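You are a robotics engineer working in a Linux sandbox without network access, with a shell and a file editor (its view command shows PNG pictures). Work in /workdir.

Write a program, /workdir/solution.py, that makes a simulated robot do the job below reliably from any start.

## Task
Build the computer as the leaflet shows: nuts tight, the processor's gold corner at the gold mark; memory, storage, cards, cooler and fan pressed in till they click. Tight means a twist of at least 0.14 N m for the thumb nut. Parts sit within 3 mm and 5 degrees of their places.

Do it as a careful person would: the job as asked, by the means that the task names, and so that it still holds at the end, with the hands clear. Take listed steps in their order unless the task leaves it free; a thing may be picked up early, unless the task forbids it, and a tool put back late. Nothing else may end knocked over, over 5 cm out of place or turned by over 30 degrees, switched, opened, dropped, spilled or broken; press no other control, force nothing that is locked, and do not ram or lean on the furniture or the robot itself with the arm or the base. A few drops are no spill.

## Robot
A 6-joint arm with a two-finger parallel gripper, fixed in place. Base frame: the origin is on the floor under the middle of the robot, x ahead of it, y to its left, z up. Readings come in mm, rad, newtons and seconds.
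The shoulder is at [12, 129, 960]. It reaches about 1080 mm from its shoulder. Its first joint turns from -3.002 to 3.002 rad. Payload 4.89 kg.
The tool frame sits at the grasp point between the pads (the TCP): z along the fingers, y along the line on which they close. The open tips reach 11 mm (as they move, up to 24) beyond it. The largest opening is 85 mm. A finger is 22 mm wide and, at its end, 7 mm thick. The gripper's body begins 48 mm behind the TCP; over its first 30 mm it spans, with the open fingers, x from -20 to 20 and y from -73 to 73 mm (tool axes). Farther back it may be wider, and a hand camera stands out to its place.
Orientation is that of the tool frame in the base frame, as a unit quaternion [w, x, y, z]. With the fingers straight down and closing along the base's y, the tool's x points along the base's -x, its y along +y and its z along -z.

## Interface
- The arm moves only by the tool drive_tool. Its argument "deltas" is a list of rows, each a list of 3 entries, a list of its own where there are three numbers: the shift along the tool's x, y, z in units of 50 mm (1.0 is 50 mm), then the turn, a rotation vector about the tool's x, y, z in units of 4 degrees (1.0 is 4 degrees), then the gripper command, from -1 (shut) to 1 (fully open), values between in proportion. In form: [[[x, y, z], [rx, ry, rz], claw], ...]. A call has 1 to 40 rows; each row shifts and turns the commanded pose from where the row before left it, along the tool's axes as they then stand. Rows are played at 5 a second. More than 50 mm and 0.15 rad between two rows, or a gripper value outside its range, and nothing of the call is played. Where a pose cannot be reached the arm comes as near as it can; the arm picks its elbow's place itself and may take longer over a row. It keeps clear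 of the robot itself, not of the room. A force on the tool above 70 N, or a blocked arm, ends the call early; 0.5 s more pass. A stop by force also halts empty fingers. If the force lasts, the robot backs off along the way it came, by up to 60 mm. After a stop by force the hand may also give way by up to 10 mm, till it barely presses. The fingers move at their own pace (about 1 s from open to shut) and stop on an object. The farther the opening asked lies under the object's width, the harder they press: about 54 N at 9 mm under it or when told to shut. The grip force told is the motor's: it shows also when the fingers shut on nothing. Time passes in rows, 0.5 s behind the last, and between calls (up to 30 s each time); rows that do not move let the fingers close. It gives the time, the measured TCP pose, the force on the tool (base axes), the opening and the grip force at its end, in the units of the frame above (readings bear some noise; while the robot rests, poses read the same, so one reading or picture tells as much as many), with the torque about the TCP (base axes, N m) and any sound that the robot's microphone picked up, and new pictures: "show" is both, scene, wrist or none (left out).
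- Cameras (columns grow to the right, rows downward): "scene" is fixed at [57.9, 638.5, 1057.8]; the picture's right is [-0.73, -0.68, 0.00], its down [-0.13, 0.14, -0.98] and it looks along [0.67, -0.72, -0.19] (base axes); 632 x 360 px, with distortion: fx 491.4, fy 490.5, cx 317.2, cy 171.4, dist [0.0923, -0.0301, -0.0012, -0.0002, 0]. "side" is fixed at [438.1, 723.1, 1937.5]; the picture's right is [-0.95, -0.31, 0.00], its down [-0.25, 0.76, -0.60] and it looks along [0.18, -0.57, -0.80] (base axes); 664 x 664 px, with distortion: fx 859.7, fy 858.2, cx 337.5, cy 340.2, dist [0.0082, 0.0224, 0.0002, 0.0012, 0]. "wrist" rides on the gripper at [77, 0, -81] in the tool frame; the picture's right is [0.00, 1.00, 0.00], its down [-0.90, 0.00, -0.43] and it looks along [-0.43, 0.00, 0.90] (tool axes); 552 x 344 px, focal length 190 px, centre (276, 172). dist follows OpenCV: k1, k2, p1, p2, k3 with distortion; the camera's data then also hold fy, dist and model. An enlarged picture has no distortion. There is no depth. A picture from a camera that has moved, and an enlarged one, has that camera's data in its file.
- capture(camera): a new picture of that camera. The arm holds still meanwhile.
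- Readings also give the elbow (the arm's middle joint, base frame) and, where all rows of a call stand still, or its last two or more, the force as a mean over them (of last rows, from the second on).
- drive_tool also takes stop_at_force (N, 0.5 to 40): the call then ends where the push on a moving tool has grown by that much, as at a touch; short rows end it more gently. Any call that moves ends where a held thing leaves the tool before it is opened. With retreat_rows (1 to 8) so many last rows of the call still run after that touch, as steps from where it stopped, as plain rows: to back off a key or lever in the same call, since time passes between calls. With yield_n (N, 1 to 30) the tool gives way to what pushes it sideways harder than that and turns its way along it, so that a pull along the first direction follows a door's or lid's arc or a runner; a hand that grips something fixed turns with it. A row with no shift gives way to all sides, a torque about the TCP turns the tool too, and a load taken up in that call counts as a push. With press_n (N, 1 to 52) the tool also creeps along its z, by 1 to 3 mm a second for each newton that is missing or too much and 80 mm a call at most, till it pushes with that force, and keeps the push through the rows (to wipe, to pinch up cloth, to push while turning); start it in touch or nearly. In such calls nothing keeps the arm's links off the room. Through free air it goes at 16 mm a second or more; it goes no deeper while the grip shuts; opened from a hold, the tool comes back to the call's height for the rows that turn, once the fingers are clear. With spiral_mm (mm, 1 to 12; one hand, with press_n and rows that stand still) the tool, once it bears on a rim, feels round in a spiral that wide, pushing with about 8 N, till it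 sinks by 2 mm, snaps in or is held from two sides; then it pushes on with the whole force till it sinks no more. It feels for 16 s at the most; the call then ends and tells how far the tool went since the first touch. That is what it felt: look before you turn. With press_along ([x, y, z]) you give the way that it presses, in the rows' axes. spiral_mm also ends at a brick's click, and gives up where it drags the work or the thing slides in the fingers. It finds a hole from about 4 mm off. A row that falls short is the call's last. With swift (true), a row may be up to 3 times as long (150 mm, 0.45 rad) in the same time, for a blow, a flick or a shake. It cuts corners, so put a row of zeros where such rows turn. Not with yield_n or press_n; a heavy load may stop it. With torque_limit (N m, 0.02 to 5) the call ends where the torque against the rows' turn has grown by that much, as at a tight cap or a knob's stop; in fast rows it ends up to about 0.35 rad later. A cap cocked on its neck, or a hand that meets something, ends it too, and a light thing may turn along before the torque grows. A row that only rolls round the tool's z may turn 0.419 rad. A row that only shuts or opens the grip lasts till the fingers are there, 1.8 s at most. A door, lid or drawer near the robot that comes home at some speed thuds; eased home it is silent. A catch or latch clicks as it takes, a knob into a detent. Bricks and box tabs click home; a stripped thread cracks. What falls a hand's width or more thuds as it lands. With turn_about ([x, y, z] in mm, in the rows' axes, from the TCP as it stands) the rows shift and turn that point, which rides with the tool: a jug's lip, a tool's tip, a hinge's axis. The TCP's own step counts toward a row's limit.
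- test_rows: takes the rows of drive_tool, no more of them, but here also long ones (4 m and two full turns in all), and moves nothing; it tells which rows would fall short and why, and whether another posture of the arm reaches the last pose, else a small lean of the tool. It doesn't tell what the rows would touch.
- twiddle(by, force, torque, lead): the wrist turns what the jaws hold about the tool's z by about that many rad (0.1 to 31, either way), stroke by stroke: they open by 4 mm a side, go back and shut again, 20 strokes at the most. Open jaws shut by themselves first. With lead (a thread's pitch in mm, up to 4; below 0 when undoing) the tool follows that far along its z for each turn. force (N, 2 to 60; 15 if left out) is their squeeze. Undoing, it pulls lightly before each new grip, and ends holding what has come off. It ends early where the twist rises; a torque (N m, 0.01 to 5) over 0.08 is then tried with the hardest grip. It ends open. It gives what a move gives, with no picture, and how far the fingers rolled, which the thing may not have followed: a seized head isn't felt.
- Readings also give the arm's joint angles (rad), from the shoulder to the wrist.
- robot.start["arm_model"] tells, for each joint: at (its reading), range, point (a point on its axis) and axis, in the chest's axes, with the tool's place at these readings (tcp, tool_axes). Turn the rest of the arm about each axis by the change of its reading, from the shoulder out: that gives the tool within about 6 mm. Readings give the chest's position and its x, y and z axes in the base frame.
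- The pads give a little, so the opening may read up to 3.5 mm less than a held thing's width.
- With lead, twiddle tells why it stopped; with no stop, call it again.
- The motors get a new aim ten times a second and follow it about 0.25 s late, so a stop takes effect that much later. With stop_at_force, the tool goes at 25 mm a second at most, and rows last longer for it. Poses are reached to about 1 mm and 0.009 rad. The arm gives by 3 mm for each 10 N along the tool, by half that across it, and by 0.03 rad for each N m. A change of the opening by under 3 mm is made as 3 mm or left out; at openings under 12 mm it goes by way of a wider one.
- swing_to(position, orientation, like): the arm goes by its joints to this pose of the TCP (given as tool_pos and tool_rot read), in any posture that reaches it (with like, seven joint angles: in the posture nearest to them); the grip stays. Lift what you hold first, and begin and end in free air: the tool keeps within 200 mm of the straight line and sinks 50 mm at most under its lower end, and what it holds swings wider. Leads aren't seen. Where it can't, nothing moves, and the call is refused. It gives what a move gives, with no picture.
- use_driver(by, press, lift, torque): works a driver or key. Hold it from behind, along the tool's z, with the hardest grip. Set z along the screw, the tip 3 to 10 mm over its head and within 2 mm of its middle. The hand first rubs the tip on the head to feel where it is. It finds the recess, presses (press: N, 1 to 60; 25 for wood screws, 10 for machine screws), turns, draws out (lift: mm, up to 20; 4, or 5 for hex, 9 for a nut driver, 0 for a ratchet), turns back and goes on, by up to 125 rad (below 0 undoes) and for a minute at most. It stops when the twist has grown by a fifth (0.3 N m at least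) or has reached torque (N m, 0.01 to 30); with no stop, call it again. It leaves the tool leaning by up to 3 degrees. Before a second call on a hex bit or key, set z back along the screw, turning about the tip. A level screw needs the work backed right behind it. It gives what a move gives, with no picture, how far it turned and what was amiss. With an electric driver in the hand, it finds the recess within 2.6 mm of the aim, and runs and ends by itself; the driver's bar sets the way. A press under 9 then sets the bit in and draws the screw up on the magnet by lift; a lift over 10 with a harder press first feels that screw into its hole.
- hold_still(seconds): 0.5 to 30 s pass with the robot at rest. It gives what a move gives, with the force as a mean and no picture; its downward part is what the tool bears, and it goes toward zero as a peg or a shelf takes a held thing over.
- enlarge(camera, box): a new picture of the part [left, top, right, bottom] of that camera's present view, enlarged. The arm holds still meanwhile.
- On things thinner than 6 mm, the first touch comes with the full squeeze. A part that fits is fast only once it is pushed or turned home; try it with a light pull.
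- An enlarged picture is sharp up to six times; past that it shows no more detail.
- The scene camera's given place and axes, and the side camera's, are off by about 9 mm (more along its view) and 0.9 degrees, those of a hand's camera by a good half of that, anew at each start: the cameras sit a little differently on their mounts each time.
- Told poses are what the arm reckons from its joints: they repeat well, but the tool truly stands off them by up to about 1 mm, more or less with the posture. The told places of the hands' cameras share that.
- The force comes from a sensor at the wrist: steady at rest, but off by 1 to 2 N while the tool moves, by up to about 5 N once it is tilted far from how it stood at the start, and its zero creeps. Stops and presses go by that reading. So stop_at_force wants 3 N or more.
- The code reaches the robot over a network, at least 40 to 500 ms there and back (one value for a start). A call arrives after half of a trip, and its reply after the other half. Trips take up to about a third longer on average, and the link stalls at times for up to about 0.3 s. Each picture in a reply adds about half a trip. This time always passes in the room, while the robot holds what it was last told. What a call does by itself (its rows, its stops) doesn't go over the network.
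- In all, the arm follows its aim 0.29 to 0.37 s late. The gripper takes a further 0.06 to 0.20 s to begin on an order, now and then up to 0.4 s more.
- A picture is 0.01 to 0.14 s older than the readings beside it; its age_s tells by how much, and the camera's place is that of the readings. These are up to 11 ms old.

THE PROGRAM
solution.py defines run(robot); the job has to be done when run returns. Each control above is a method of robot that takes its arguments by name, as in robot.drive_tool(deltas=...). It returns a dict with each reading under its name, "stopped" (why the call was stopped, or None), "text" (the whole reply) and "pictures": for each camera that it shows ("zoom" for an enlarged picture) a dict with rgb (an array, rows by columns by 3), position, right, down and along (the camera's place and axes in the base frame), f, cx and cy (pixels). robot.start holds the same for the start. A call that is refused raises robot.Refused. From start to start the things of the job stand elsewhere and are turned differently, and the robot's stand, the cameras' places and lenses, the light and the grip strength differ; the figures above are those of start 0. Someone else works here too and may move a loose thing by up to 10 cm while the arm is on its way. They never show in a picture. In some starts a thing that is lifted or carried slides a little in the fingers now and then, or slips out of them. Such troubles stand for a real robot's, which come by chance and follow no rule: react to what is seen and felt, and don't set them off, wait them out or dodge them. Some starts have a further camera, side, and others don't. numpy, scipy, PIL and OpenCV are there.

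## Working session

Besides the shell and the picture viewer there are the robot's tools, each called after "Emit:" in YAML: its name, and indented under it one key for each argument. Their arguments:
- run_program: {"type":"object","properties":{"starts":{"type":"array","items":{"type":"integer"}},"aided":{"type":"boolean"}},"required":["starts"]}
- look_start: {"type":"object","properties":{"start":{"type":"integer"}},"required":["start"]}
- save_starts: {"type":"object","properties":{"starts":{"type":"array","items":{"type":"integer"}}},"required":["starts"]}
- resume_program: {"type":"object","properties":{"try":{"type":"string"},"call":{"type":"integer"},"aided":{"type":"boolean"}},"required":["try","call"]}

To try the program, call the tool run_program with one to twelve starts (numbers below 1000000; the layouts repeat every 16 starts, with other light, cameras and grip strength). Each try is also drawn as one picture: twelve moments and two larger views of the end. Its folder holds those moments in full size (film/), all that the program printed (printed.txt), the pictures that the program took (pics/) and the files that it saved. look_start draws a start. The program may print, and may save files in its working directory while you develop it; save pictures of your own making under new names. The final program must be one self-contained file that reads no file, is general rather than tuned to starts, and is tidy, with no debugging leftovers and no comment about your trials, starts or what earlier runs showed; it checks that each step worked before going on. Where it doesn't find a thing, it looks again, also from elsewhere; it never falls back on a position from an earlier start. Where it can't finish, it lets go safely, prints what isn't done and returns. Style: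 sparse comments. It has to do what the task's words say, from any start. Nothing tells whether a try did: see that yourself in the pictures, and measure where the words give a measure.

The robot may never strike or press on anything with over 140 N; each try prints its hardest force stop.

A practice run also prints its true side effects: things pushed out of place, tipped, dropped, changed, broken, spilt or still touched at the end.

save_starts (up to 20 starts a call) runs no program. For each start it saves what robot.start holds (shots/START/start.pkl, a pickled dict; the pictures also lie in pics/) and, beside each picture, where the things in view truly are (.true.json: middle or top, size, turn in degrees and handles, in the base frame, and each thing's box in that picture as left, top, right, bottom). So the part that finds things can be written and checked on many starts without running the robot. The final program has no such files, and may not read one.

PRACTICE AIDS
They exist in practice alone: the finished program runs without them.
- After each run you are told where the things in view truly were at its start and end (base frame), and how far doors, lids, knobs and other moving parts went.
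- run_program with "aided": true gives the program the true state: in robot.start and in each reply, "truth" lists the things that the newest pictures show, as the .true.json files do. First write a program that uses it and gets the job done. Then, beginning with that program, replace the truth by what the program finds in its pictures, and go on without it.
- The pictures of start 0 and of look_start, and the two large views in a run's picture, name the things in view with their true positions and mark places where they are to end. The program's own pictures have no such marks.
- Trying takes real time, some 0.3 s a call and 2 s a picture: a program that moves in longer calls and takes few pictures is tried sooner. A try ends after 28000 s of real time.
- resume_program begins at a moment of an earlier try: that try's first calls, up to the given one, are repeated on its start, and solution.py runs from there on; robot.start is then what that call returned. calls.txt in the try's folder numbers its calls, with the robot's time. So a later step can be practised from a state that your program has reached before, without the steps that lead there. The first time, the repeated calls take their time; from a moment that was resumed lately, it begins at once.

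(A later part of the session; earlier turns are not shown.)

```bash
cd /workdir && cat src/c_parts.py src/d_arm.py
```

```text
# ---------------------------------------------------------------- the parts

STUDS = [(-99, -94), (99, -94), (99, 94), (-99, 94)]
TRAY_HEIGHT, STUD_TOP, SPACER_HEIGHT, BOARD_TOP, PAD_HEIGHT = 10.0, 27.5, 14.0, 1.6, 12.0
BAY, DRIVE_SLOT = (152.5, 0), (207.6, 0)
SOCKET, STORAGE_FRAME, LONG_SLOT, SHORT_SLOT = (-20, 35), (-25, -31.2), (-29.8, -56.3), (-39.9, -97.3)
MEMORY_SLOTS = [(50.3, 25.8), (75.3, 25.8)]
RACK_SLOTS = {'memory stick 1': (0, -68, 64, 0.9, 7), 'memory stick 2': (0, -28, 64, 0.9, 7),
              'network card': (-65, 18, 20, 1, 16), 'graphics card': (-15, 73, 42, 1, 7),
              'drive': (40, 18, 50, 3.7, 15)}
RACK_PLACES = {name: (x, y, 0) for name, (x, y, *_) in RACK_SLOTS.items()}


def tray_shape():
    s = Shape(3).rect(-117.5, 226.6, -113, 113, 0).solid(-117.5, 226.6, -113, 113, -TRAY_HEIGHT, 0)
    for x, y in STUDS:
        s.rod(x, y, 1, STUD_TOP - 2, 2.4).solid(x - 2, x + 2, y - 2, y + 2, 0, STUD_TOP)
    s.paint(PALE, (-80, 0, 80), (-90, 0, 90), 0).paint(DARK, (202.3, 213), (-40, -15, 15, 40), 18)
    return s.walls(*BAY, 20.7, 75.6, 2.9, 0, 16).walls(*DRIVE_SLOT, 4.1, 50.6, 2.5, 0, 18)


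def rack_shape():
    s = Shape(3).rect(-95, 95, -85, 85, 0).solid(-95, 95, -85, 85, -3, 0).box(-60, 61, 58, 64.3, 0, 10, foot=False)
    for x, y, length, opening, height in RACK_SLOTS.values():
        for side in (-1, 1):
            s.box(x - length, x + length, *sorted((y + side * opening, y + side * (opening + 6))), 0, height, foot=False)
    return s.paint(BLUE, (-85, -40, 0, 40, 85), (-80, -48, -5, 40), 0)


def leaflet_shape():
    s = Shape(6).rect(-210, 210, 0, 310, 0).solid(-215, 215, -2, 325, -6, 0)
    return s.paint(PALE, (-206, 206), (20, 60, 120), 0).paint(PALE, np.linspace(-200, 200, 7), 4, 0)


def board_shape():
    s = Shape().rect(-110, 110, -105, 105, BOARD_TOP).solid(-110, 110, -105, 105, 0, BOARD_TOP)
    for x, y in STUDS:
        s.circle((x, y, BOARD_TOP), 3.1)
    s.box(-109.1, -85.3, -44.7, 54.3, BOARD_TOP, 30.7).box(94.3, 105.4, -30, 30, BOARD_TOP, 15.1)
    s.box(36.3, 66, -92.3, -82.3, BOARD_TOP, 9)
    x, y = SOCKET
    s.box(x - 22.6, x + 22.6, y - 26.9, y + 26.9, BOARD_TOP, 4.2).rect(x - 17.1, x + 17.1, y - 20.6, y + 20.6, 4.7)
    s.rect(x - 5, x + 5, y - 6.1, y + 6.1, 4.7)
    for side in (-1, 1):
        s.box(*sorted((x + 19.3 * side, x + 22 * side)), y - 25.7, y + 25.7, 4.2, 6.6, foot=False)
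        for end in (y - 25.7, y + 23):
            s.box(*sorted((x + 11.3 * side, x + 19.3 * side)), end, end + 2.7, 4.2, 6.6, foot=False)
        post = x + 34 * side
        s.drum(post, y, BOARD_TOP, 15, 4.9).rod(post, y, 15, 24, 2.5).solid(post - 2, post + 2, y - 2, y + 2, 15, 26)
    for k in range(8):
        s.circle((-74, 72 - 11 * k, 9.1), 2.9).solid(-76.3, -71.7, 69.7 - 11 * k, 74.3 - 11 * k, BOARD_TOP, 9.1)
    s.walls(*STORAGE_FRAME, 40.5, 11.5, 2, BOARD_TOP, 4)
    s.walls(*LONG_SLOT, 42.5, 1.3, 2.5, BOARD_TOP, 7.8).walls(*SHORT_SLOT, 10.4, 1.2, 2.4, BOARD_TOP, 7.8)
    for slot in MEMORY_SLOTS:
        s.walls(*slot, 1.1, 64.3, 2.5, BOARD_TOP, 8.1)
    s.paint(GOLD, (x - 11, x + 11), (y - 14, y + 14), 4.7).paint(PALE, 100, (-20, 0, 20), 15.1)
    return s.paint(GREEN, (-70, 30, 90), (-75, -48, 100), BOARD_TOP)


def ring_shape(radius, foot, top, colour):
    s = Shape(1).drum(0, 0, foot, top, radius).circle((0, 0, top), 2.9).solid(-4, 4, -4, 4, 0, top)
    face, side = 0.35 * (radius + 2.9), 0.71 * radius
    return s.paint(colour, (-face, face), (-face, face), top).paint(colour, (-side, side), (-side, side), (7, 11))


def processor_shape():
    s = Shape(1).box(-18.6, 18.6, -22.5, 22.5, 0, 1.2).box(-15.5, 15.5, -18.2, 18.2, 1.2, 4.2)
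    return s.paint(GREEN, (-12, 0, 12), (-20.6, 20.6), 1.2).paint(GOLD, (-13.5, -12), (-16, -14.5), 4.2)


def pad_shape():
    return Shape(1.5).box(-28, 28, -30.2, 30.2, 0, 1.8).paint(BLUE, (-25, 25), (-27, 0, 27), 1.8)


def storage_shape():
    s = Shape(2.5).box(-39.9, 39.9, -10.9, 10.9, 0, 6).paint(COPPER, (-35, -12, 12, 35), (-6, -2, 2, 6), 14)
    for y in range(-10, 11, 4):
        s.box(-39.9, 39.9, y - 1, y + 1, 6, 14, foot=False)
    return s


def memory_shape():
    s = Shape(1.5).box(-66.3, 66.3, -2.8, 2.8, 7, 35.5).box(-50, 50, -3.1, 3.1, 29.5, 36)
    s.paint(PALE, (-40, -20, 20, 40), 0, 36).paint(NAVY, (-58, 58), 0, 35.5).paint(PALE, (-40, 0, 40), (-3.1, 3.1), 33)
    s.paint(NAVY, (-60, -30, 0, 30, 60), (-2.8, 2.8), (12, 24))
    return s.box(-64, 64, -0.7, 0.7, 0, 7)


def cooler_shape():
    s = Shape().box(-20, 20, -22, 22, 0, 5.8).box(-42, 42, -9, 9, 5.8, 8.7).box(-20, 20, -41.4, 41.4, 31.3, 105)
    s.box(20, 48.9, -43, 43, 26.8, 29.8).solid(-11, 11, -20, 20, 8.7, 31.3)
    for side in (-1, 1):
        s.circle((34 * side, 0, 5.8), 3.1).circle((34 * side, 0, 8.7), 3.1)
        s.box(20, 48.9, *sorted((40.5 * side, 43 * side)), 29.8, 64.3, foot=False)
        s.box(46.2, 48.9, *sorted((34.7 * side, 40.5 * side)), 29.8, 64.3, foot=False)
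        s.circle((9, 28.5 * side, 105), 3).circle((-9, 28.5 * side, 105), 3)
    s.paint(COPPER, (-12, 0, 12), (-22, 22), 3).paint(COPPER, (-12, 12), (-14, 14), 0)
    s.paint(COPPER, (-9, 9), (-28.5, 28.5), 105)
    return s.paint(DARK, (27, 42), (-43, 43), (36, 58)).paint(DARK, 35, (-25, 0, 25), (26.8, 29.8))


def fan_shape():
    s = Shape().box(-12.5, 12.5, -39.7, 39.7, -39.7, 39.7)
    s.paint(BROWN, (-12.5, 12.5), (-14, 0, 14), (-14, 0, 14)).paint(PALE, (-12.5, 12.5), (-35, 35), (-35, 35))
    s.paint(PALE, 0, (-25, 25), (-39.7, 39.7)).paint(PALE, 0, (-39.7, 39.7), (-25, 25))
    return s.circle((-12.5, 0, 0), 37.7, Y, Z).circle((12.5, 0, 0), 37.7, Y, Z)


def graphics_shape():
    s = Shape(1.5).box(-50, 85, -0.8, 0.8, 8, 68).box(-44.5, 81.5, -15.5, -0.8, 10, 68).rect(-40, 78, -15.4, -3, 68.2)
    s.paint(COPPER, (-30, 0, 30, 70), -9, 68.2).paint(DARK, (-40, 18, 77), -15.5, (16, 58))
    return s.box(-52, -50, -17.2, 1.5, 8, 77).box(-42, 42, -0.8, 0.8, 0, 8)


def network_shape():
    s = Shape(1).box(-35, 25, -0.8, 0.8, 8, 58).box(-20, 15, -3.8, -0.8, 25, 53)
    s.paint(RED, (-28, 20), (-0.8, 0.8), (20, 35, 50))
    return s.box(-37, -35, -5.8, 1.8, 8, 70).box(-10, 10, -0.8, 0.8, 0, 8)


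def drive_shape():
    s = Shape(1.5).box(-49.8, 49.8, -3.5, 3.5, 0, 69.7)
    for y in (-3.5, 3.5):
        s.loop([(-35.3, y, 24.7), (35.3, y, 24.7), (35.3, y, 61.5), (-35.3, y, 61.5)])
    return s.paint(GOLD, (-25, 0, 25), (-3.5, 3.5), 57).paint(DARK, (-43, 43), (-3.5, 3.5), (30, 60))


def supply_shape():
    s = Shape().box(-19.7, 19.7, -74.8, 74.8, 0, 81.7).paint(DARK, (-12, 12), (-65, -22, 22, 65), 81.7)
    return s.paint(DARK, (-19.7, 19.7), (-65, 65), (15, 70)).paint(DARK, 0, (-74.8, 74.8), (15, 70))


UPRIGHT = np.eye(4)
OVER = turn(X, np.pi)
SIDES = [turn(X, side * 90 * DEG) for side in (-1, 1)]
END = turn(Y, 90 * DEG)
COOLER_SIDES = [turn(Y, -0.045) @ side for side in SIDES]


class Part:
    """A thing on the bench. Rests are the turns in which it can lie. Each sign is a way it may be laid out: its turn,
    the point whose colour (cue) gives it away, and how far that point may be from the patch of colour, whose area
    lies within bounds. Fold is its symmetry about its own vertical, 0 if it is round."""

    def __init__(self, name, shape, fold, rests, cue=None, bounds=None, signs=()):
        self.name, self.shape, self.fold, self.rests = name, shape, fold, rests
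        self.cue, self.bounds, self.signs = cue, bounds, signs
        self.kind = name.rstrip(' 1234')
        self.T, self.last, self.fixed, self.racked = None, None, False, False
        self.alike = [turn(Z, a) for a in np.linspace(0, 2 * np.pi, fold or 18, endpoint=False)]
        if self.kind == 'fan':
            self.alike = [half @ turn(X, k * np.pi / 2) for half in self.alike for k in range(4)]
        if self.kind == 'spacer':
            self.alike += [shift(z=SPACER_HEIGHT) @ OVER @ S for S in self.alike]

    @property
    def middle(self):
        return apply(self.T, self.shape.middle)

    @property
    def radius(self):
        return np.linalg.norm(self.shape.corners(UPRIGHT) - self.shape.middle, axis=1).max()

    def yaws(self, rest, count):
        """Evenly spaced turns about the vertical, without those that leave it lying as before."""
        if not self.fold and abs(rest[2, 2]) > 0.99:
            return [0.0]
        twice = any(gap(pose(rotation=(rest @ S)[:3, :3]), turn(Z, np.pi) @ rest)[1] < 0.01 for S in self.alike)
        return np.arange(count // (1 + twice)) * 2 * np.pi / count

    def forget(self):
        self.T, self.last, self.racked = None, self.last if self.T is None else self.middle, False

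    def resting(self, rest):
        """The pose in which it lies that way on the origin."""
        x, y, _ = apply(rest, self.shape.middle)
        return shift(-x, -y, -self.shape.corners(rest)[:, 2].min()) @ rest


def make_parts():
    parts = [
        Part('tray', tray_shape(), 1, [], BLACK, (1100, 6000), [(UPRIGHT, (*DRIVE_SLOT, 10), 12)]),
        Part('rack', rack_shape(), 1, [], BLUE, (15000, 60000), [(UPRIGHT, (0, 0, 0), 40)]),
        Part('mainboard', board_shape(), 1, [UPRIGHT], GOLD, (700, 3000), [(UPRIGHT, (*SOCKET, 4.7), 6)]),
        Part('pad', pad_shape(), 2, [], BLUE, (300, 8000), [(UPRIGHT, (0, 0, 2), 14)]),
        Part('processor', processor_shape(), 1, [UPRIGHT, OVER], GOLD, (15, 150), [(UPRIGHT, (-12.5, -15, 4.2), 5)]),
        Part('storage module', storage_shape(), 2, [UPRIGHT, SIDES[0], OVER], COPPER, (900, 5000),
             [(UPRIGHT, (0, 0, 9), 14)]),
        Part('fan', fan_shape(), 2, [END, UPRIGHT], BROWN, (400, 8000),
             [(END, (-10, 0, 0), 16), (UPRIGHT, (0, 0, 0), 24)]),
        Part('power supply', supply_shape(), 2, [UPRIGHT, END, SIDES[0]], BLACK, (3000, 45000),
             [(UPRIGHT, (0, 0, 50), 50)]),
        Part('memory stick 1', memory_shape(), 2, SIDES[:1]),
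        Part('memory stick 2', memory_shape(), 2, SIDES[:1]),
        Part('network card', network_shape(), 1, SIDES),
        Part('graphics card', graphics_shape(), 1, SIDES),
        Part('drive', drive_shape(), 2, SIDES[:1])]
    for k in range(1, 5):
        parts += [Part(f'nut {k}', ring_shape(10.4, 5.6, 14.8, RED), 0, [UPRIGHT, END, OVER], RED, (120, 1100),
                       [(UPRIGHT, (0, 0, 9), 8)]),
                  Part(f'spacer {k}', ring_shape(6.4, 0, SPACER_HEIGHT, GOLD), 0, [UPRIGHT, END], GOLD, (40, 600),
                       [(UPRIGHT, (0, 0, 8), 6)])]
    parts.append(Part('cooler', cooler_shape(), 1, [UPRIGHT, *COOLER_SIDES, END, turn(Y, -77 * DEG), OVER], COPPER,
                      (15, 4000), [(side, (0, 0, 10), 22) for side in COOLER_SIDES]
                      + [(UPRIGHT, (9, 28.5, 105), 6), (UPRIGHT, (0, 0, 8), 22)]))
    return {part.name: part for part in parts}


class Seat:
    """Where a part belongs on its base. It meets its guides at depth above that, and is in them below inside.
    A tall part is slid to and fro to find a slot; one that has to pass close by its base is held aside till then."""

    def __init__(self, name, base, T, depth, inside, clicks=False, slot=False, aside=0.0):
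        self.name, self.base, self.T, self.depth, self.inside = name, base, T, depth, inside
        self.clicks, self.slot, self.aside = clicks, slot, aside


def make_seats():
    """In the order of the leaflet."""
    across, board_level = 90 * DEG, SPACER_HEIGHT + BOARD_TOP
    seats = [Seat(f'spacer {k}', 'tray', shift(*stud), STUD_TOP, 3) for k, stud in enumerate(STUDS, 1)]
    seats.append(Seat('mainboard', 'tray', shift(z=SPACER_HEIGHT), STUD_TOP - SPACER_HEIGHT, 3))
    seats += [Seat(f'nut {k}', 'tray', shift(*stud, board_level), STUD_TOP - board_level, 8.5)
              for k, stud in enumerate(STUDS, 1)]
    seats.append(Seat('storage module', 'mainboard', shift(*STORAGE_FRAME, BOARD_TOP), 2.4, 2, clicks=True))
    seats.append(Seat('processor', 'mainboard', shift(*SOCKET, 4.6), 2.0, 1.3))
    seats += [Seat(f'memory stick {k}', 'mainboard', flat(*slot, BOARD_TOP, across), 8.6, 3.4, clicks=True, slot=True)
              for k, slot in enumerate(MEMORY_SLOTS, 1)]
    return seats + [
        Seat('cooler', 'mainboard', shift(*SOCKET, 8.8), 13.4, 7, clicks=True),
        Seat('fan', 'cooler', shift(33.3, 0, 69.5), 35.5, 16, clicks=True, slot=True, aside=6),
        Seat('network card', 'mainboard', shift(*SHORT_SLOT, BOARD_TOP), 8.6, 3.8, clicks=True, slot=True),
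        Seat('graphics card', 'mainboard', shift(*LONG_SLOT, BOARD_TOP), 8.6, 3.6, clicks=True, slot=True),
        Seat('drive', 'tray', flat(*DRIVE_SLOT, 0, across), 18.0, 2.5, slot=True),
        Seat('power supply', 'tray', shift(*BAY), 16.0, 3)]


# ---------------------------------------------------------------- the arm

CAMERA = pose((77.1, 0, -81.7), [[0, -0.90288, -0.42989], [1, 0, 0], [0, -0.42989, 0.90288]])
DOWN = pose(rotation=np.diag([-1.0, 1, -1]))
SHOULDER = np.array([60.0, 0, 960])
UPPER_ARM, FOREARM, WRIST_SIDE, WRIST_AHEAD, WRIST_TO_TCP = 425.0, 392.0, 134.0, 100.0, 242.0
UPPER_ARM_SIDE, PEDESTAL_ROOM = 138.0, 335.0
HAND_SPOTS = np.array([(0, 0, -170), (0, 0, -120), (0, 0, -70), (85, 0, -100)])
FOREARM_ROOM = np.array([123, 123, 123, 85])
FULL_OPEN = 85.0
GIVE = 0.15


def hand(yaw, tilt=0.0):
    """The tool's turn with the camera looking toward yaw and the fingers leaning that way by tilt."""
    return turn(Z, yaw) @ turn(Y, -tilt) @ DOWN


def bearing(point):
    return np.arctan2(point[1] - SHOULDER[1], point[0] - SHOULDER[0])


def tip_reach(width):
    return np.interp(width, (0, 15, 25, 40, 55, 70, 85.3), (24.3, 24.6, 24.3, 23.0, 20.4, 16.5, 11.1))


@functools.lru_cache(None)
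def hand_shape(width):
    s, half, tip = Shape(), width / 2, tip_reach(width)
    bent = 0.8 * (1 - width / FULL_OPEN)
    knuckle = 37 + 31.5 * np.cos(bent) + 4 * np.sin(bent), -93 + 31.5 * np.sin(bent) - 4 * np.cos(bent)
    link = np.linspace((half + 33, tip - 52), knuckle, 4)
    solids = [(6, 0, 7.3, 38, 0), (9.3, 0, 7.3, 38, 1.7), (11, 0, 7.3, 38, 5), (7.5, 7, 14.5, 42, 6),
              (14, 1, 20, 50, 37), (19.5, 1, 33, 52, 42)]
    solids += [(19.5, 1, max(a[0], b[0]) - half, tip - b[1] + 6, tip - a[1]) for a, b in zip(link, link[1:])]
    for x, inner, outer, back, front in solids:
        for side in (-1, 1):
            s.solid(-x, x, *sorted((side * (half + inner), side * (half + outer))), tip - back, tip - front)
    s.solid(-20, 20, -half - 1, half + 1, -100, -48)
    s.solid(-39, 39, -28, 28, -290, -88).solid(-28, 28, -42, 42, -290, -70)
    return s.solid(-57, -28, -25, 25, -135, -80)


CAMERA_BODY = Shape().solid(63, 102, -17, 17, -123, -77).solid(30, 70, -8, 8, -138, -105)


def posture(T):
    """Joint angles, spare reach, and the points along the arm for a tool pose; None if out of reach."""
    z = T[:3, 2]
    wrist = T[:3, 3] - WRIST_TO_TCP * z - SHOULDER
    radius = np.hypot(*wrist[:2])
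    if radius < 2 * WRIST_SIDE:
        return None
    pan = np.arctan2(wrist[1], wrist[0]) - np.arcsin(WRIST_SIDE / radius)
    out, left = np.array([np.cos(pan), np.sin(pan), 0]), np.array([-np.sin(pan), np.cos(pan), 0])
    if abs(z @ left) > 0.93:
        return None
    ahead = unit(cross(z, left))
    inner = wrist - WRIST_AHEAD * ahead - WRIST_SIDE * left
    span = np.linalg.norm(inner)
    spare = UPPER_ARM + FOREARM - span
    if spare < 1 or span < 200 or (inner[2] < -50 and inner @ out < PEDESTAL_ROOM):
        return None
    bend = np.arccos((span ** 2 - UPPER_ARM ** 2 - FOREARM ** 2) / (2 * UPPER_ARM * FOREARM))
    lift = np.arctan2(inner @ out, inner[2]) - np.arctan2(FOREARM * np.sin(bend), UPPER_ARM + FOREARM * np.cos(bend))
    pitch = lift + bend + np.arctan2(ahead[2], ahead @ out)
    roll = np.arctan2(T[:3, 1] @ ahead, T[:3, 1] @ cross(ahead, z))
    if not -1.0 < pitch < 4.65:
        return None
    elbow = UPPER_ARM * (np.sin(lift) * out + np.cos(lift) * Z)
    spots, forearm = apply(T, HAND_SPOTS) - SHOULDER - elbow, (inner - elbow) / FOREARM
    if np.any(np.linalg.norm(spots - np.clip(spots @ forearm, 0, FOREARM)[:, None] * forearm, axis=1) < FOREARM_ROOM):
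        return None
    joints = np.array([pan, lift, bend, pitch, np.arccos(z @ left), roll])
    points = [UPPER_ARM_SIDE * left, elbow + UPPER_ARM_SIDE * left, elbow, inner, inner + WRIST_SIDE * left, wrist]
    return joints, spare, SHOULDER + np.array(points)


def tool_pose(joints):
    pan, lift, bend, pitch, swing, roll = joints
    out, left = np.array([np.cos(pan), np.sin(pan), 0]), np.array([-np.sin(pan), np.cos(pan), 0])
    upper, fore = (np.sin(a) * out + np.cos(a) * Z for a in (lift, lift + bend))
    ahead = np.cos(pitch - lift - bend) * out + np.sin(pitch - lift - bend) * Z
    z = np.cos(swing) * left + np.sin(swing) * cross(left, ahead)
    y = np.sin(roll) * ahead + np.cos(roll) * cross(ahead, z)
    wrist = SHOULDER + UPPER_ARM * upper + FOREARM * fore + WRIST_SIDE * left + WRIST_AHEAD * ahead
    return pose(wrist + WRIST_TO_TCP * z, np.stack([cross(y, z), y, z], 1))


def between(A, B, step=44.0, angle=0.13):
    """Poses on the straight line from A to B, without A."""
    distance, turned = gap(A, B)
    count = max(1, int(np.ceil(max(distance / step, turned / angle))))
    return [blend(A, B, t) for t in np.arange(1, count + 1) / count]


def polyline(*poses, step=44.0, angle=0.13):
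    return [T for A, B in zip(poses, poses[1:]) if not np.allclose(A, B) for T in between(A, B, step, angle)]


def sweep(A, B, step):
    """Poses from A to B with all joints turning evenly."""
    a, b = posture(A)[0], posture(B)[0]
    coarse = [tool_pose(a + t * (b - a)) for t in np.linspace(0, 1, 7)]
    count = 1 + int(6 * max(np.max(np.divide(gap(P, Q), (step, 0.12))) for P, Q in zip(coarse, coarse[1:])))
    return [tool_pose(a + t * (b - a)) for t in np.arange(1, count + 1) / count]


def followable(path):
    """Whether the arm reaches all these poses without unwinding its wrist on the way."""
    postures = [posture(T) for T in path]
    if any(found is None for found in postures):
        return False
    rolls = np.array([found[0][5] for found in postures])
    return np.abs(rolls).max() < 3.03 and np.abs(np.diff(rolls)).max(initial=0) < 1


def lifted(T, height=0.0, least=0):
    """T raised by height, and drawn in toward the robot by least; then moved in, out or up as its reach needs."""
    inward = -unit((T[:3, 3] - SHOULDER) * (1, 1, 0))
    for more in range(0, 300, 4):
        for way in (inward, Z, -inward):
            up = shift(*(inward * least + way * more + Z * height)) @ T
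            found = posture(up)
            if found is not None and found[1] >= 3:
                return up
    raise Failed('a place is out of reach')


def hand_boxes(T, width):
    return np.concatenate([hand_shape(round(width)).boxes(T), CAMERA_BODY.boxes(T)])


def robot_boxes(T, width):
    points = (posture(T) or posture(lifted(T)))[2]
    links = []
    for a, b, radius in zip(points, points[1:], (62, 62, 48, 48, 48)):
        along = unit(b - a)
        across = unit(cross(along, (0.1, 0.2, 1)))
        links.append([(a + b) / 2, along, across, cross(along, across), (np.linalg.norm(b - a) / 2 + 45, radius, radius)])
    return np.concatenate([hand_boxes(T, width), links])


def robot_screens(T, width):
    return [(Shape().solid(*np.c_[-box[4] - 1, box[4] + 1].ravel()), pose(box[0], box[1:4].T))
            for box in robot_boxes(T, width)]


def lowest(boxes):
    return (boxes[:, 0, 2] - np.abs(boxes[:, 1:4, 2] * boxes[:, 4]).sum(1)).min()


def clearance(A, B, most=30.0):
    """A lower bound of the distance between two sets of boxes, negative where they overlap."""
    offset = B[None, :, 0] - A[:, None, 0]
    outside = np.maximum(np.abs(np.einsum('abk,bjk->abj', offset, B[:, 1:4])) - B[:, 4], 0)
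    i, j = np.nonzero(np.linalg.norm(outside, axis=2) < most + np.linalg.norm(A[:, 4], axis=1)[:, None])
    if not len(i):
        return most
    a, b = A[i, 1:4], B[j, 1:4]
    crossed = np.cross(a[:, :, None], b[:, None]).reshape(-1, 9, 3)
    axes = np.concatenate([a, b, crossed / (np.linalg.norm(crossed, axis=2, keepdims=True) + 1e-9)], 1)
    spans = np.concatenate([a * A[i, 4, :, None], b * B[j, 4, :, None]], 1)
    apart = np.abs(axes @ offset[i, j, :, None])[..., 0] - np.abs(axes @ spans.transpose(0, 2, 1)).sum(2)
    return min(most, np.where(np.abs(axes).sum(2) > 0.5, apart, -np.inf).max(1).min())


class Camera:
    """A camera's lens as told, and the corrections found for its place (mount) and its colour cast (white)."""

    def __init__(self, name, picture):
        self.name, self.told, self.size = name, camera_pose(picture), np.array(picture['rgb'].shape[1::-1], float)
        self.f, self.centre = picture['f'], np.array([picture['cx'], picture['cy']])
        self.distortion = picture.get('dist', (0, 0))[:2]
        self.mount, self.white = np.eye(4), np.ones(3)

    def frame(self, told, points, margin, most):
        """The zoom and the middle of a picture that holds these points with a margin around them."""
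        local = apply(inv(told @ self.mount), points)
        depth = np.maximum(local[:, 2:], 20)
        slope = local[:, :2] / depth
        spread = np.minimum((slope ** 2).sum(1, keepdims=True), 1)
        uv = self.f * slope * (1 + self.distortion[0] * spread + self.distortion[1] * spread ** 2) + self.centre
        border = self.f * margin / depth
        low, high = np.maximum((uv - border).min(0), 0), np.minimum((uv + border).max(0), self.size)
        return min(most, *(self.size / np.maximum(high - low, 1))), (low + high) / 2

    def balance(self, views):
        white = np.median([view.rgb[::4, ::4] for view in views], axis=(0, 1, 2))
        self.white[:] = white / white.mean()


class Arm:
    """Tracks the commanded pose (aim) beside the measured one (at), and counts the catches heard to hold."""

    def __init__(self, robot):
        self.robot = robot
        pictures = robot.start['pictures']
        pictures = {**pictures, **LENSES}  # dev
        self.wrist, self.scene = Camera('wrist', pictures['wrist']), Camera('scene', pictures['scene'])
        self.caught, self.settled, self.least_width = 0, 1, 0
        self.read(robot.start)
        self.aim, self.opening = self.at.copy(), FULL_OPEN

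    def read(self, reply):
        w, x, y, z = reply['tool_rot']
        self.at = pose(reply['tool_pos'], Rotation.from_quat([x, y, z, w]).as_matrix())
        self.width, self.text, self.stopped = reply['width'], reply['text'], reply['stopped']
        self.force, self.torque = np.array(reply.get('mean force', reply['ft_force'])), np.array(reply['wrist_torque'])
        self.grip_force = reply['grip_force']  # dev
        self.listen(reply)

    def listen(self, reply):
        for line in reply['text'].splitlines():
            if line.startswith('heard'):
                self.caught += line.count('snap') - line.count('pop')

    def play(self, path, **options):
        """Drives through the poses; False if something stopped it."""
        for first in range(0, len(path), 40):
            part = [self.aim] + path[first:first + 40]
            steps = [as_six(inv(A) @ B) for A, B in zip(part, part[1:])]
            claw = float(np.clip(2 * self.opening / FULL_OPEN - 1, -1, 1))
            rows = [[(s[:3] / 50).tolist(), (s[3:] / (4 * DEG)).tolist(), claw] for s in steps]
            try:
                self.read(self.robot.drive_tool(deltas=rows, **options))
            except self.robot.Refused as refusal:
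                raise Failed(f'a move was refused: {refusal}') from None
            log('play', self, part, options)  # dev
            self.aim = part[-1]
            short = bool(self.stopped) or 'out of reach' in self.text
            if short or 'press_n' in options:
                self.aim, self.settled = self.at.copy(), 0
            if "on the row's line" in self.text:
                fine = [T for A, B in zip(part, part[1:]) for T in between(A, B, 0.2, 0.002)]
                self.aim = min(fine, key=lambda T: np.dot(gap(T, self.at), (1, 30)))
            if self.least_width > 0 and (self.width < self.least_width or 'left the tool' in self.text):
                raise Lost('it slipped from the fingers')
            if short:
                return False
        return True

    def line(self, *targets, step=44.0, angle=0.13, rest=0, **options):
        return self.play(polyline(self.aim, *targets, step=step, angle=angle) + [targets[-1]] * rest, **options)

    def glide(self, path):
        """A move through free air that ends at rest. Where it ends tells what the arm truly aims at."""
        goal = path[-1]
        for _ in range(3):
            if not self.play(path + [goal]):
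                raise Failed('the arm was stopped on its way')
            distance, angle = gap(self.at, goal)
            off = distance > 1.8 or angle > 0.018
            self.settled = 1 if off else min(self.settled + 1, 4)
            self.aim = blend(self.aim, self.at, 1 / self.settled)
            if not off:
                break
            path = between(self.aim, goal)

    def move(self, *targets, step=44.0):
        self.glide(polyline(self.aim, *targets, step=step) or [self.aim])

    def push(self, force, rows, sideways=(0, 0, 0), **options):
        """Pushes straight down till the wrist reads that force, and meanwhile shifts sideways."""
        path = [shift(*np.multiply(sideways, (k + 1) / rows)) @ self.aim for k in range(rows)]
        self.play(path, press_n=float(np.clip(force, 1, 52)), press_along=(-self.aim[2, :3]).tolist(), **options)

    def press(self, force, idle):
        """Brings the downward push to that force and gives way to side loads; idle is the reading in free air."""
        more, along = idle[2] + force - self.force[2], self.aim[:3, 2]
        side = (self.force - idle) * (1, 1, 0)
        side *= min(1, np.linalg.norm(side) / 4)
        self.push(idle[2] + force, 2 + int(abs(more) / 6), GIVE * (side - more * along[2] * along * (1, 1, 0)))

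    def ease(self, idle):
        for _ in range(3):
            if self.force[2] > max(1, idle[2] + 1) + 2.5:
                self.press(1, idle)

    def grip(self, opening):
        self.opening = float(np.clip(opening, 0, FULL_OPEN))
        self.play([self.aim] * 2)

    def shoot(self, camera, zoom, at):
        half = camera.size / 2 / max(zoom, 1.01)
        at = np.clip(at, half, camera.size - half)
        reply = self.robot.enlarge(camera=camera.name, box=np.r_[at - half, at + half].tolist())
        self.listen(reply)
        return reply['pictures']['zoom']

    def look(self, zoom=1.0, at=(0, 0)):
        """A picture from the hand's camera, enlarged about a pixel."""
        screens = [(hand_shape(round(self.width)), self.at)]
        view = View(self.shoot(self.wrist, zoom, at), self.at, screens, self.wrist.mount, self.wrist.white)
        log('look', self, view)  # dev
        return view

    def look_at(self, points, margin=8.0):
        return self.look(*self.wrist.frame(self.at @ CAMERA, points, margin, 5))

    def watch(self, points, margin):
        """A picture of these points from the fixed camera, with a mount of its own."""
        picture = self.shoot(self.scene, *self.scene.frame(self.scene.told, points, margin, 6))
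        view = View(picture, self.at, robot_screens(self.at, self.width), self.scene.mount.copy(), self.scene.white)
        log('look', self, view, True)  # dev
        return view
```

```bash
cd /workdir && cat src/e_bench.py src/f_grips.py
```

```text
# ---------------------------------------------------------------- what stands where

DESK_GUESS = 740.0
ROOM = (Shape().solid(-1500, 540, -265, 600, -100, -TRAY_HEIGHT).solid(535, 640, -900, 600, -100, 1500)
        .solid(-900, -470, 5, 95, -TRAY_HEIGHT, 35))
LEAFLET_LEAN = turn(X, 62 * DEG)


class Bench:
    """The parts with their poses, as far as they are known, and the search for them in pictures."""

    def __init__(self):
        self.parts = make_parts()
        self.tray, self.rack, self.board = (self.parts[name] for name in ('tray', 'rack', 'mainboard'))
        self.tray.fixed = self.rack.fixed = True
        self.scenery = []

    @property
    def desk(self):
        return DESK_GUESS if self.tray.T is None else self.tray.T[2, 3] - TRAY_HEIGHT

    def loose(self):
        return [part for part in self.parts.values() if not part.fixed]

    def others(self, *without):
        return self.scenery + [(p.shape, p.T) for p in self.parts.values() if p.T is not None and p not in without]

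    def obstacles(self, *without):
        room = [] if self.tray.T is None else [(ROOM, self.tray.T)]
        floor = Shape().solid(-2000, 2000, -2000, 2000, 0, self.desk - (0 if not room else 60))
        return np.concatenate([shape.boxes(T) for shape, T in self.others(*without) + room + [(floor, np.eye(4))]])

    def on_desk(self, point):
        if self.tray.T is None:
            return np.hypot(*point[:2]) < 1300
        x, y, _ = apply(inv(self.tray.T), point)
        return -620 < x < 540 and -300 < y < 330

    def relief(self, points, part):
        """The level distance from each point to each solid of the other things, and the solids' tops."""
        boxes = np.concatenate([shape.boxes(T) for shape, T in self.others(part)])
        offset = np.einsum('pbk,bjk->pbj', (points[:, None] - boxes[:, 0]) * (1, 1, 0), boxes[:, 1:4])
        tops = boxes[:, 0, 2] + np.abs(boxes[:, 1:4, 2] * boxes[:, 4]).sum(1)
        return np.linalg.norm(np.maximum(np.abs(offset) - boxes[:, 4], 0), axis=2), tops

    def free_spots(self, part, avoid=None):
        """The three best places on the desk for the part, with their costs."""
        local = np.array([(x, y, -TRAY_HEIGHT) for x in range(-440, 500, 15) for y in range(-220, 120, 15)])
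        grid = apply(self.tray.T, local)
        room = np.min([self.relief(grid, part)[0].min(1), local[:, 1] + 255, 510 - local[:, 0], local[:, 0] + 460], 0)
        reach = np.linalg.norm((grid - SHOULDER)[:, :2], axis=1)
        cost = np.linalg.norm((grid - part.middle)[:, :2], axis=1) / 200 + np.maximum(0, np.abs(reach - 690) - 110) / 50
        cost += np.maximum(0, part.radius + 30 - room) / 12
        if avoid is not None:
            cost += np.maximum(0, part.radius + 160 - np.linalg.norm((grid - avoid)[:, :2], axis=1)) / 10
        spots = []
        for _ in range(3):
            best = cost.argmin()
            spots.append((cost[best], grid[best]))
            cost[np.linalg.norm(grid - grid[best], axis=1) < 90] = np.inf
        return [(extra - spots[0][0], spot) for extra, spot in spots]

    def ledges(self, part, rest):
        """Places near the corners of the power supply's top where a flat part can lie and stick out."""
        supply = self.parts['power supply']
        size = np.ptp(part.shape.corners(rest), axis=0)
        if supply.T is None or supply.T[2, 2] < 0.99 or size[2] > 20 or not part.fold or part.kind == 'storage module':
            return []
        inset = np.minimum(size[:2].min() / 4, supply.shape.high[0, :2])
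        return [supply.T @ flat(*(supply.shape.high[0] - (*inset, 0)) * (x, y, 1), k * np.pi / 2) @ part.resting(rest)
                for x in ((-1, 1) if inset[0] < 17 else (0,)) for y in (-1, 1) for k in range(4)]

    def stops(self, part, avoid=None):
        """Poses in which the part can be put down, as (cost, number of its rest, pose), the cheapest first."""
        others = np.concatenate([shape.boxes(T) for shape, T in self.others(part)])
        spots, stops = self.free_spots(part, avoid), []
        for k, rest in enumerate(part.rests):
            for cost, spot in spots:
                poses = [flat(*spot, yaw_of(self.tray.T) + yaw) @ part.resting(rest) for yaw in part.yaws(rest, 12)]
                stops += [(cost + min(k, 1), k, T) for T in poses if clearance(part.shape.boxes(T), others, 8) >= 8]
            stops += [(2, -1 - k, T) for T in self.ledges(part, rest)]
        return sorted(stops, key=lambda stop: stop[0])

    def guesses(self, part, views, level):
        """Rough poses and search frames, one for each sign and each unexplained patch of the part's colour."""
        grounds = self.tray, self.rack, self.board, self.parts['pad']
        standing, all_others = self.others(part, *grounds), self.others(part)
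        for rest, anchor, span in part.signs:
            height = apply(rest, anchor)[2] - part.shape.corners(rest)[:, 2].min()
            tried = []
            for view in views:
                for middle in view.blobs(part.cue, level + height, *part.bounds):
                    if not self.on_desk(middle) or any(np.linalg.norm(middle - other) < span for other in tried):
                        continue
                    behind = view.on_level(view.project(middle[None]), level)
                    if not view.blocked(middle[None], all_others)[0] and not view.blocked(behind, standing)[0]:
                        tried.append(middle)
                        yield shift(*middle), shift(*anchor) @ inv(rest), span

    def find(self, part, views, shape=None):
        """The best fit of the part as it is laid out, anywhere in these views, or None."""
        shape, others = shape or part.shape, self.others(part)
        sectors = 8 // part.fold if part.fold else 1
        rough = []
        for place, frame, span in self.guesses(part, views, self.desk):
            spans, grain = (span, span, 0, 0, 0, np.pi / 8 if part.fold else 0), np.clip(span / 4, 1.5, 5)
            fits = [Fit(shape, place @ turn(Z, k * np.pi / 4) @ inv(frame), views, PLANAR, others, frame)
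                    for k in range(sectors)]
            rough += [(fit.search(spans, grain), grain) for fit in fits]
        best, least = None, 0.45
        for fit, grain in sorted(rough, key=lambda pair: -pair[0].score)[:8]:
            fit.search((grain, grain, 0, 0, 0, 0.08 if part.fold else 0), 1.5).refine((2, 1, 0.5))
            quality = fit.quality()
            say('    cand', part.name, fit.T[:3, 3].round(), round(fit.score, 2), round(fit.support, 2), round(fit.colour_match(), 2), fit.seen, round(quality, 2))  # dev
            if quality > least:
                best, least = fit, quality
        return best

    def find_leaflet(self, views):
        self.scenery = []
        start = self.tray.T @ shift(60, 195, -TRAY_HEIGHT) @ LEAFLET_LEAN
        fit = Fit(leaflet_shape(), start, views, (50, 50, 1e-3, 0.05, 1e-6, 1), self.others(), inv(LEAFLET_LEAN))
        fit.search((140, 65, 0, 0, 0, 0.2), 7).refine((4, 2, 1))
        say('leaflet', as_six(inv(self.tray.T) @ fit.T @ inv(LEAFLET_LEAN)), fit.support, fit.colour_match())  # dev
        self.scenery = [(fit.shape, fit.T if fit.support > 0.5 else start @ fit.frame @ shift(y=-50) @ LEAFLET_LEAN)]

    def find_rack(self, views):
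        stocked = rack_shape()
        for name, place in RACK_PLACES.items():
            stocked.include(self.parts[name].shape, place)
        fit = self.find(self.rack, views, shape=stocked)
        if fit is not None:
            self.rack.T = fit.T
            for name, place in RACK_PLACES.items():
                self.parts[name].T, self.parts[name].racked = fit.T @ shift(*place), True
        return fit

    def find_loose(self, views):
        """Looks for all that lies on the desk and has no known place."""
        pad = self.parts['pad']
        for part in self.loose():
            if part.T is None:
                fit = self.find_on_pad(views) if part.name == 'processor' and pad.T is not None else None
                if part.name in RACK_PLACES:
                    fit = self.find_in_rack(part, views)
                    part.racked = fit is not None
                fit = fit or self.find(part, views)
                if fit is not None:
                    part.T = fit.T
                say('found', part.name, None if fit is None else (as_six(fit.T), round(fit.quality(), 2)))  # dev

    def find_in_rack(self, part, views):
        if self.rack.T is None:
            return None
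        T = self.rack.T @ shift(*RACK_PLACES[part.name])
        fit = Fit(part.shape, T, views, (30, 2, 1, 0.03, 1e-6, 0.02), self.others(part))
        fit.search((30, 2, 0, 0, 0, 0), 1).refine()
        return fit if fit.quality() > 0.45 else None

    def find_on_pad(self, views):
        processor, pad = self.parts['processor'], self.parts['pad']
        fits = [Fit(processor.shape, pad.T @ flat(0, 0, PAD_HEIGHT, k * np.pi / 2), views, PLANAR, self.others(processor))
                .search((8, 8, 0, 0, 0, 0.3), 1.5).refine() for k in range(4)]
        best = max(fits, key=Fit.quality)
        return best if best.quality() > 0.45 else None

    def levels(self, point, part):
        """The heights on which a fallen part may rest around the point."""
        ring = part.radius * 0.6 * np.exp(2j * np.pi * np.arange(12) / 12)
        apart, tops = self.relief(point + np.c_[np.r_[0, ring.real], np.r_[0, ring.imag], np.zeros(13)], part)
        low, high = np.percentile(np.where(apart < 1, tops, self.desk).max(1), (20, 80))
        return [low] if high < low + 4 else [low, min(high, low + 15)]

    def seeds(self, part, views, near, radius):
        """Points around which to search for a fallen part, and how far: patches of its colour if it is small,
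        else tiles all over the area."""
        if not part.fold:
            level, seeds = self.desk + 12, []
            small = [(p.shape, p.T) for p in self.parts.values() if not p.fold and p.T is not None]
            for view in views:
                for middle in view.blobs(part.cue, level, *part.bounds):
                    if self.on_desk(middle) and not view.blocked(middle[None], small)[0]:
                        if all(np.linalg.norm(middle - other) > 10 for other, _ in seeds):
                            seeds.append((middle, 14))
            return seeds
        if near is None:
            return []
        steps = np.arange(-(radius // 40) * 40, radius + 1, 40)
        tiles = [np.r_[near[:2] + (x, y), self.desk] for x in steps for y in steps if np.hypot(x, y) <= radius]
        return [(tile, 20) for tile in tiles if self.on_desk(tile)]

    def locate(self, part, views, seeds, poses):
        """The best fit of a fallen part, lying or leaning in any way near a seed, or near one of the poses; or None."""
        others, rough = self.others(part), []
        grain = np.clip(part.radius / 12, 2, 5)
        for seed, span in seeds:
            for level in self.levels(seed, part):
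                for rest in part.rests:
                    lying, yaws = part.resting(rest), part.yaws(rest, 8)
                    spans = (span, span, 0, 0, 0, np.pi / 8 if len(yaws) > 1 else 0)
                    rough += [Fit(part.shape, flat(*seed[:2], level, yaw) @ lying, views, FREE, others, inv(lying))
                              .search(spans, grain) for yaw in yaws]
        rough = sorted(rough, key=lambda fit: -fit.score)[:10]
        rough += [Fit(part.shape, T, views, FREE, others, shift(*part.shape.middle) @ inv(pose(rotation=T[:3, :3])))
                  for T in poses]
        fits = []
        for fit in rough:
            fit.start = fit.T
            fit.search((grain, grain, 2 * grain, 0.25, 0.25, 0), grain).search((2, 2, 2, 0.05, 0.05, 0.05), 2)
            fits.append(fit.refine((2, 1, 0.5)))
            say('    cand', part.name, apply(fit.T, part.shape.middle).round(), fit.T[2, :3], round(fit.score, 2), round(fit.support, 2), round(fit.colour_match(), 2), fit.seen, round(fit.quality(), 2))  # dev
        best = max(fits, key=Fit.quality, default=None)
        return best if best is not None and best.quality() > 0.45 else None


# ---------------------------------------------------------------- where to take hold

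PAD_DEPTH, TIP_ROOM = 10.0, 0.7
TILTS = (0, 8, -8, 15, -15, 22, -22, 30, -30)
STEEP = TILTS + (38, -38, 45, -45, 52, -52, 60, -60, 68, -68)
STOP_COST, GOOD_ENOUGH, RACK_LIFT = 5.0, 8.0, 32.0


class Grip:
    """The tool's pose in a part's frame, with the fingers' ends around a point. A grip that feels is taken with the
    fingertips resting on what lies under the part; only one that seats may put the part in its place."""

    def __init__(self, point, rotation, width, gape, cost, feels=False, seats=True):
        self.point, self.width, self.gape, self.cost, self.feels, self.seats = point, width, gape, cost, feels, seats
        self.pads = shift(z=tip_reach(width) - PAD_DEPTH)
        self.T = shift(*point) @ rotation @ inv(self.pads)
        self.label = (np.round(point).astype(int).tolist(), rotation[:3, 2].round(1).tolist(), 'xyz'[np.abs(rotation[:3, 1]).argmax()])  # dev

    def opening(self, angle=0.0):
        return min(FULL_OPEN, self.width + self.gape + 30 * abs(angle))


def grips(points, width, gape, yaws=(0,), tilts=TILTS, cost=0.0, feels=False):
    """Grips from above at these points, of which the first is the best."""
    return [Grip(point, hand(yaw * DEG, tilt * DEG), width, gape,
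                 cost + abs(tilt) / 15 + np.linalg.norm(np.subtract(point, points[0])) / 12, feels)
            for point in points for yaw in yaws for tilt in tilts]


def pinches(bounds, axis, gape=8.0, cost=3.0, seats=True):
    """Grips across a box, from all round the closing axis, that keep the fingertips short of its far faces."""
    low, high = np.reshape(bounds, (3, 2)).T
    middle, half, found = (low + high) / 2, (high - low) / 2, []
    for angle in np.radians(np.arange(0, 360, 15)):
        way = (np.cos(angle) * np.roll(axis, 1) + np.sin(angle) * np.roll(axis, 2)).round(6)
        ahead, aside = np.abs(way), np.sqrt(1 - way ** 2)
        tips = np.max([(PAD_DEPTH - back) * ahead + side * aside for back, side in ((0, 6), (1.7, 9.3), (5, 11))], 0)
        point = middle - np.sign(way) * np.maximum(tips + TIP_ROOM - half, 0)
        point -= way * max(0, (half / np.maximum(ahead, 1e-6)).min() - 22)
        feels = bool(np.any((half < tips + 1) & (ahead > 0.2)))
        for y in (axis, -axis):
            rotation = pose(rotation=np.stack([cross(y, way), y, way], 1))
            found.append(Grip(point, rotation, 2 * half @ axis, gape, cost, feels, seats))
    return found


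GRIPS = {
    'spacer': grips([(0, 0, 13)], 12.8, 12) + pinches((-6.4, 6.4, -6.4, 6.4, 0, 14), Y),
    'nut': [grip for tilt in TILTS for grip in grips([(0, 0, 13 + abs(tilt) / 14)], 20.8, 7, tilts=[tilt])]
    + pinches((-10.4, 10.4, -10.4, 10.4, 2, 14.8), Y, seats=False),
    'mainboard': grips([(-97.2, y, 20) for y in (4, -12, 20)], 23.8, 9, (90, -90)),
    'processor': grips([(0, 0, PAD_DEPTH + 1.2 + TIP_ROOM)], 36.4, 4.4, (0, 180), TILTS[:3], feels=True)
    + pinches((-18.6, 18.6, -22.5, 22.5, 0, 4.2), X, 6, 4, False)
    + pinches((-18.6, 18.6, -22.5, 22.5, 0, 4.2), Y, 6, 4, False)
    + [Grip((0, 21.5 * end, 2.1), turn(Z, (1 - end) * np.pi / 2) @ turn(X, np.pi / 2) @ turn(Z, roll), 4.2, 10, 4,
            seats=False) for end in (-1, 1) for roll in (0, np.pi)],
    'storage module': grips([(x, 0, z) for z in (14, 17) for x in (0, 14, -14, 28, -28)], 21.8, 8)
    + grips([(0, 0, 14)], 79.8, 6, (90,), cost=4)
    + [grip for axis in (X, Y, Z) for grip in pinches((-39.9, 39.9, -10.9, 10.9, 0, 14), axis, 6, 4, False)],
    'memory stick': grips([(x, 0, 30) for x in (0, 15, -15, 30, -30, 42, -42)], 6.2, 9, (0,), STEEP)
    + [grip for x in (0, 30, -30) for grip in pinches((x - 36, x + 36, -3.1, 3.1, 0, 36), Z, 8, 3 + abs(x) / 20, False)],
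    'graphics card': grips([(x, -7.3, z) for z in (59, 66) for x in (5, -10, 20, -25, 35, -36)], 16.3, 10, (0, 180), STEEP)
    + pinches((-40, 40, -15.5, 0.8, 0, 68), Z, seats=False) + pinches((43, 81, -15.5, 0.8, 8, 68), Z, 8, 5, False),
    'network card': grips([(x, -1.5, z) for z in (50, 44, 55) for x in (0, -9, 6)], 4.6, 9, (0, 180), STEEP)
    + pinches((-20, 15, -3.8, -0.8, 25, 53), Z, 6, 3, False) + pinches((-20, 15, -3.8, -0.8, 25, 53), X, 6, 3, False)
    + pinches((-20, 15, -3.8, 0.8, 0, 58), Z, 6, 4, False),
    'drive': grips([(x, 0, z) for z in (58, 66) for x in (0, 15, -15, 30, -30)], 7, 10, (0,), STEEP)
    + pinches((-49.8, 49.8, -3.5, 3.5, 0, 69.7), Z, seats=False),
    'power supply': grips([(0, y, 66) for y in (0, 12, -12)], 39.4, 12, (90,), STEEP)
    + pinches((-19.7, 19.7, -74.8, 74.8, 0, 81.7), Z, 4, 4, False)
    + pinches((-19.7, 19.7, -74.8, 74.8, 0, 81.7), X, seats=False),
    'cooler': grips([(0, y, 90) for y in (0, 12, -12, 24, -24)], 40, 12, (90, -90), STEEP)
    + pinches((-20, 20, -41.4, 41.4, 60, 105), X, 8, 4, False) + pinches((-20, 20, -41.4, 41.4, 66, 105), Y, 3, 5, False),
    'fan': grips([(x, 0, 22) for x in (0, 2, -2)], 79.5, 6, (0,), STEEP)
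    + pinches((-12.5, 12.5, -39.7, 39.7, -39.7, 39.7), Y, 6, 4, False)
    + pinches((-12.5, 12.5, -39.7, 39.7, -39.7, 39.7), X, 8, 4, False)}


def strain(tool, shut, width, rise, obstacles):
    """How awkward the pose is for the hand, shut or at that width: near the end of its reach, or near other things."""
    spare, roll, back = np.inf, 0.0, tool @ shift(z=-40)
    if tool[2, 2] > 0.1:
        return np.inf
    for T in (raised(tool, rise), tool, back):
        found = posture(T)
        if found is None or found[1] < 4 or abs(found[0][5]) > 2.85:
            return np.inf
        spare, roll = min(spare, found[1]), max(roll, abs(found[0][5]))
    if clearance(np.r_[robot_boxes(tool, width), hand_boxes(tool, shut)], obstacles, 1) < 0.1:
        return np.inf
    room = clearance(robot_boxes(raised(tool, 5), width), obstacles, 6)
    if room < 1 or clearance(robot_boxes(back, width), obstacles, 3) < 2:
        return np.inf
    return 0.7 * (6 - room) + 0.1 * max(0, 15 - spare) + 0.2 * roll + 2 * (1 + tool[2, 2])


class Stance:
    """A grip on a part at one of its like poses. Where the arm can't reach a true grip, the jaws may stand askew
    by a little; the part lines up with them as it is lifted."""

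    def __init__(self, grip, T, askew=np.zeros(3)):
        self.grip, self.T, self.askew, self.cost = grip, T, askew, np.inf
        self.angle = np.linalg.norm(askew)
        self.opening = grip.opening(self.angle)

    def tool(self):
        if not self.angle:
            return self.T @ self.grip.T
        point = shift(*apply(self.T, self.grip.point))
        return point @ turn(self.askew) @ inv(point) @ self.T @ self.grip.T


class Place:
    """A pose that a part has or may be given, and the best stance there for each grip. Onward is the cost of the way
    from there to the goal."""

    def __init__(self, part, T, obstacles, rise=20.0, choices=None, onward=0.0):
        self.part, self.T, self.obstacles, self.rise, self.onward = part, T, obstacles, rise, onward
        self.choices, self.stances = choices, {}

    def leeways(self, T, grip):
        """Turns by which the jaws may stand askew, with their costs."""
        axis, angles, rate = Z, (), 0
        if self.T is self.part.T and self.part.racked:
            angles, rate = range(2, 34, 2), 0.3
        elif self.T is self.part.T and grip.seats and not grip.feels and abs((T @ grip.T)[2, 1]) < 0.5:
            axis, angles, rate = unit(cross((T @ grip.T)[:3, 1], Z)), (2, 4, 6, 8, 11, 14), 1.0
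        return [(np.zeros(3), 0)] + [(axis * side * a * DEG, 1 + rate * a) for a in angles for side in (1, -1)]

    def stance(self, grip):
        if grip not in self.stances:
            best, ground = Stance(grip, self.T), self.part.shape.corners(self.T)[:, 2].min()
            for S in self.part.alike if self.choices is None or grip in self.choices else ():
                for askew, extra in self.leeways(self.T @ S, grip):
                    if extra < best.cost:
                        stance = Stance(grip, self.T @ S, askew)
                        width = stance.opening if self.choices is None else min(stance.opening, grip.width + 5)
                        tool = raised(stance.tool(), 1.5 * (grip.feels and self.choices is None))
                        if tool[2, 3] > ground - 5:
                            stance.cost = extra + strain(tool, grip.width, width, self.rise, self.obstacles)
                        best = min(best, stance, key=lambda stance: stance.cost)
            self.stances[grip] = best
        return self.stances[grip]


@functools.cache
def usable(part):
    """The grips in which the hand keeps clear of the part itself, the best first."""
    own = part.shape.boxes(UPRIGHT)
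    return [grip for grip in sorted(GRIPS[part.kind], key=lambda grip: grip.cost)
            if clearance(hand_boxes(grip.T, grip.opening()), own, 1) > 0.5]


def best_leg(start, end, least=np.inf, known=None):
    """The cost of the way from one place by the other to the goal, if under least, and the stances at both.
    The place whose stances are known best is asked first."""
    found = least, None, None
    for grip in usable(start.part):
        cost = grip.cost + end.onward
        for place in (start, end) if known is start else (end, start):
            cost += place.stance(grip).cost if cost < found[0] else 0
        if cost < found[0]:
            found = cost, start.stance(grip), end.stance(grip)
    return found


def plan(part, goal, obstacles, stops):
    """The cost and both stances of the next leg of a part's way, which may lead by up to three stops."""
    here, targets, places = Place(part, part.T, obstacles, RACK_LIFT if part.racked else 20), [goal], None
    best = best_leg(here, goal) + (True,)
    for _ in range(3):
        if best[0] < GOOD_ENOUGH or (places and best[1] is not None):
            break
        places = places or [(STOP_COST + cost, rest, Place(part, T, obstacles)) for cost, rest, T in stops()]
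        reached = {}
        for extra, rest, place in places:
            if extra < best[0] and place not in targets:
                place.onward = extra + min(best_leg(place, target, best[0] - extra)[0] for target in targets)
                if place.onward < best[0]:
                    reached.setdefault(rest, []).append(place)
                    best = min(best, best_leg(here, place, best[0], here) + (False,), key=lambda leg: leg[0])
        targets = [place for alike in reached.values() for place in sorted(alike, key=lambda p: p.onward)[:2]]
        if not targets:
            break
    say('PLAN', part.name, best[1] and (best[1].grip.label, round(best[1].angle / DEG)), round(best[0], 1), best[3])  # dev
    return best
```

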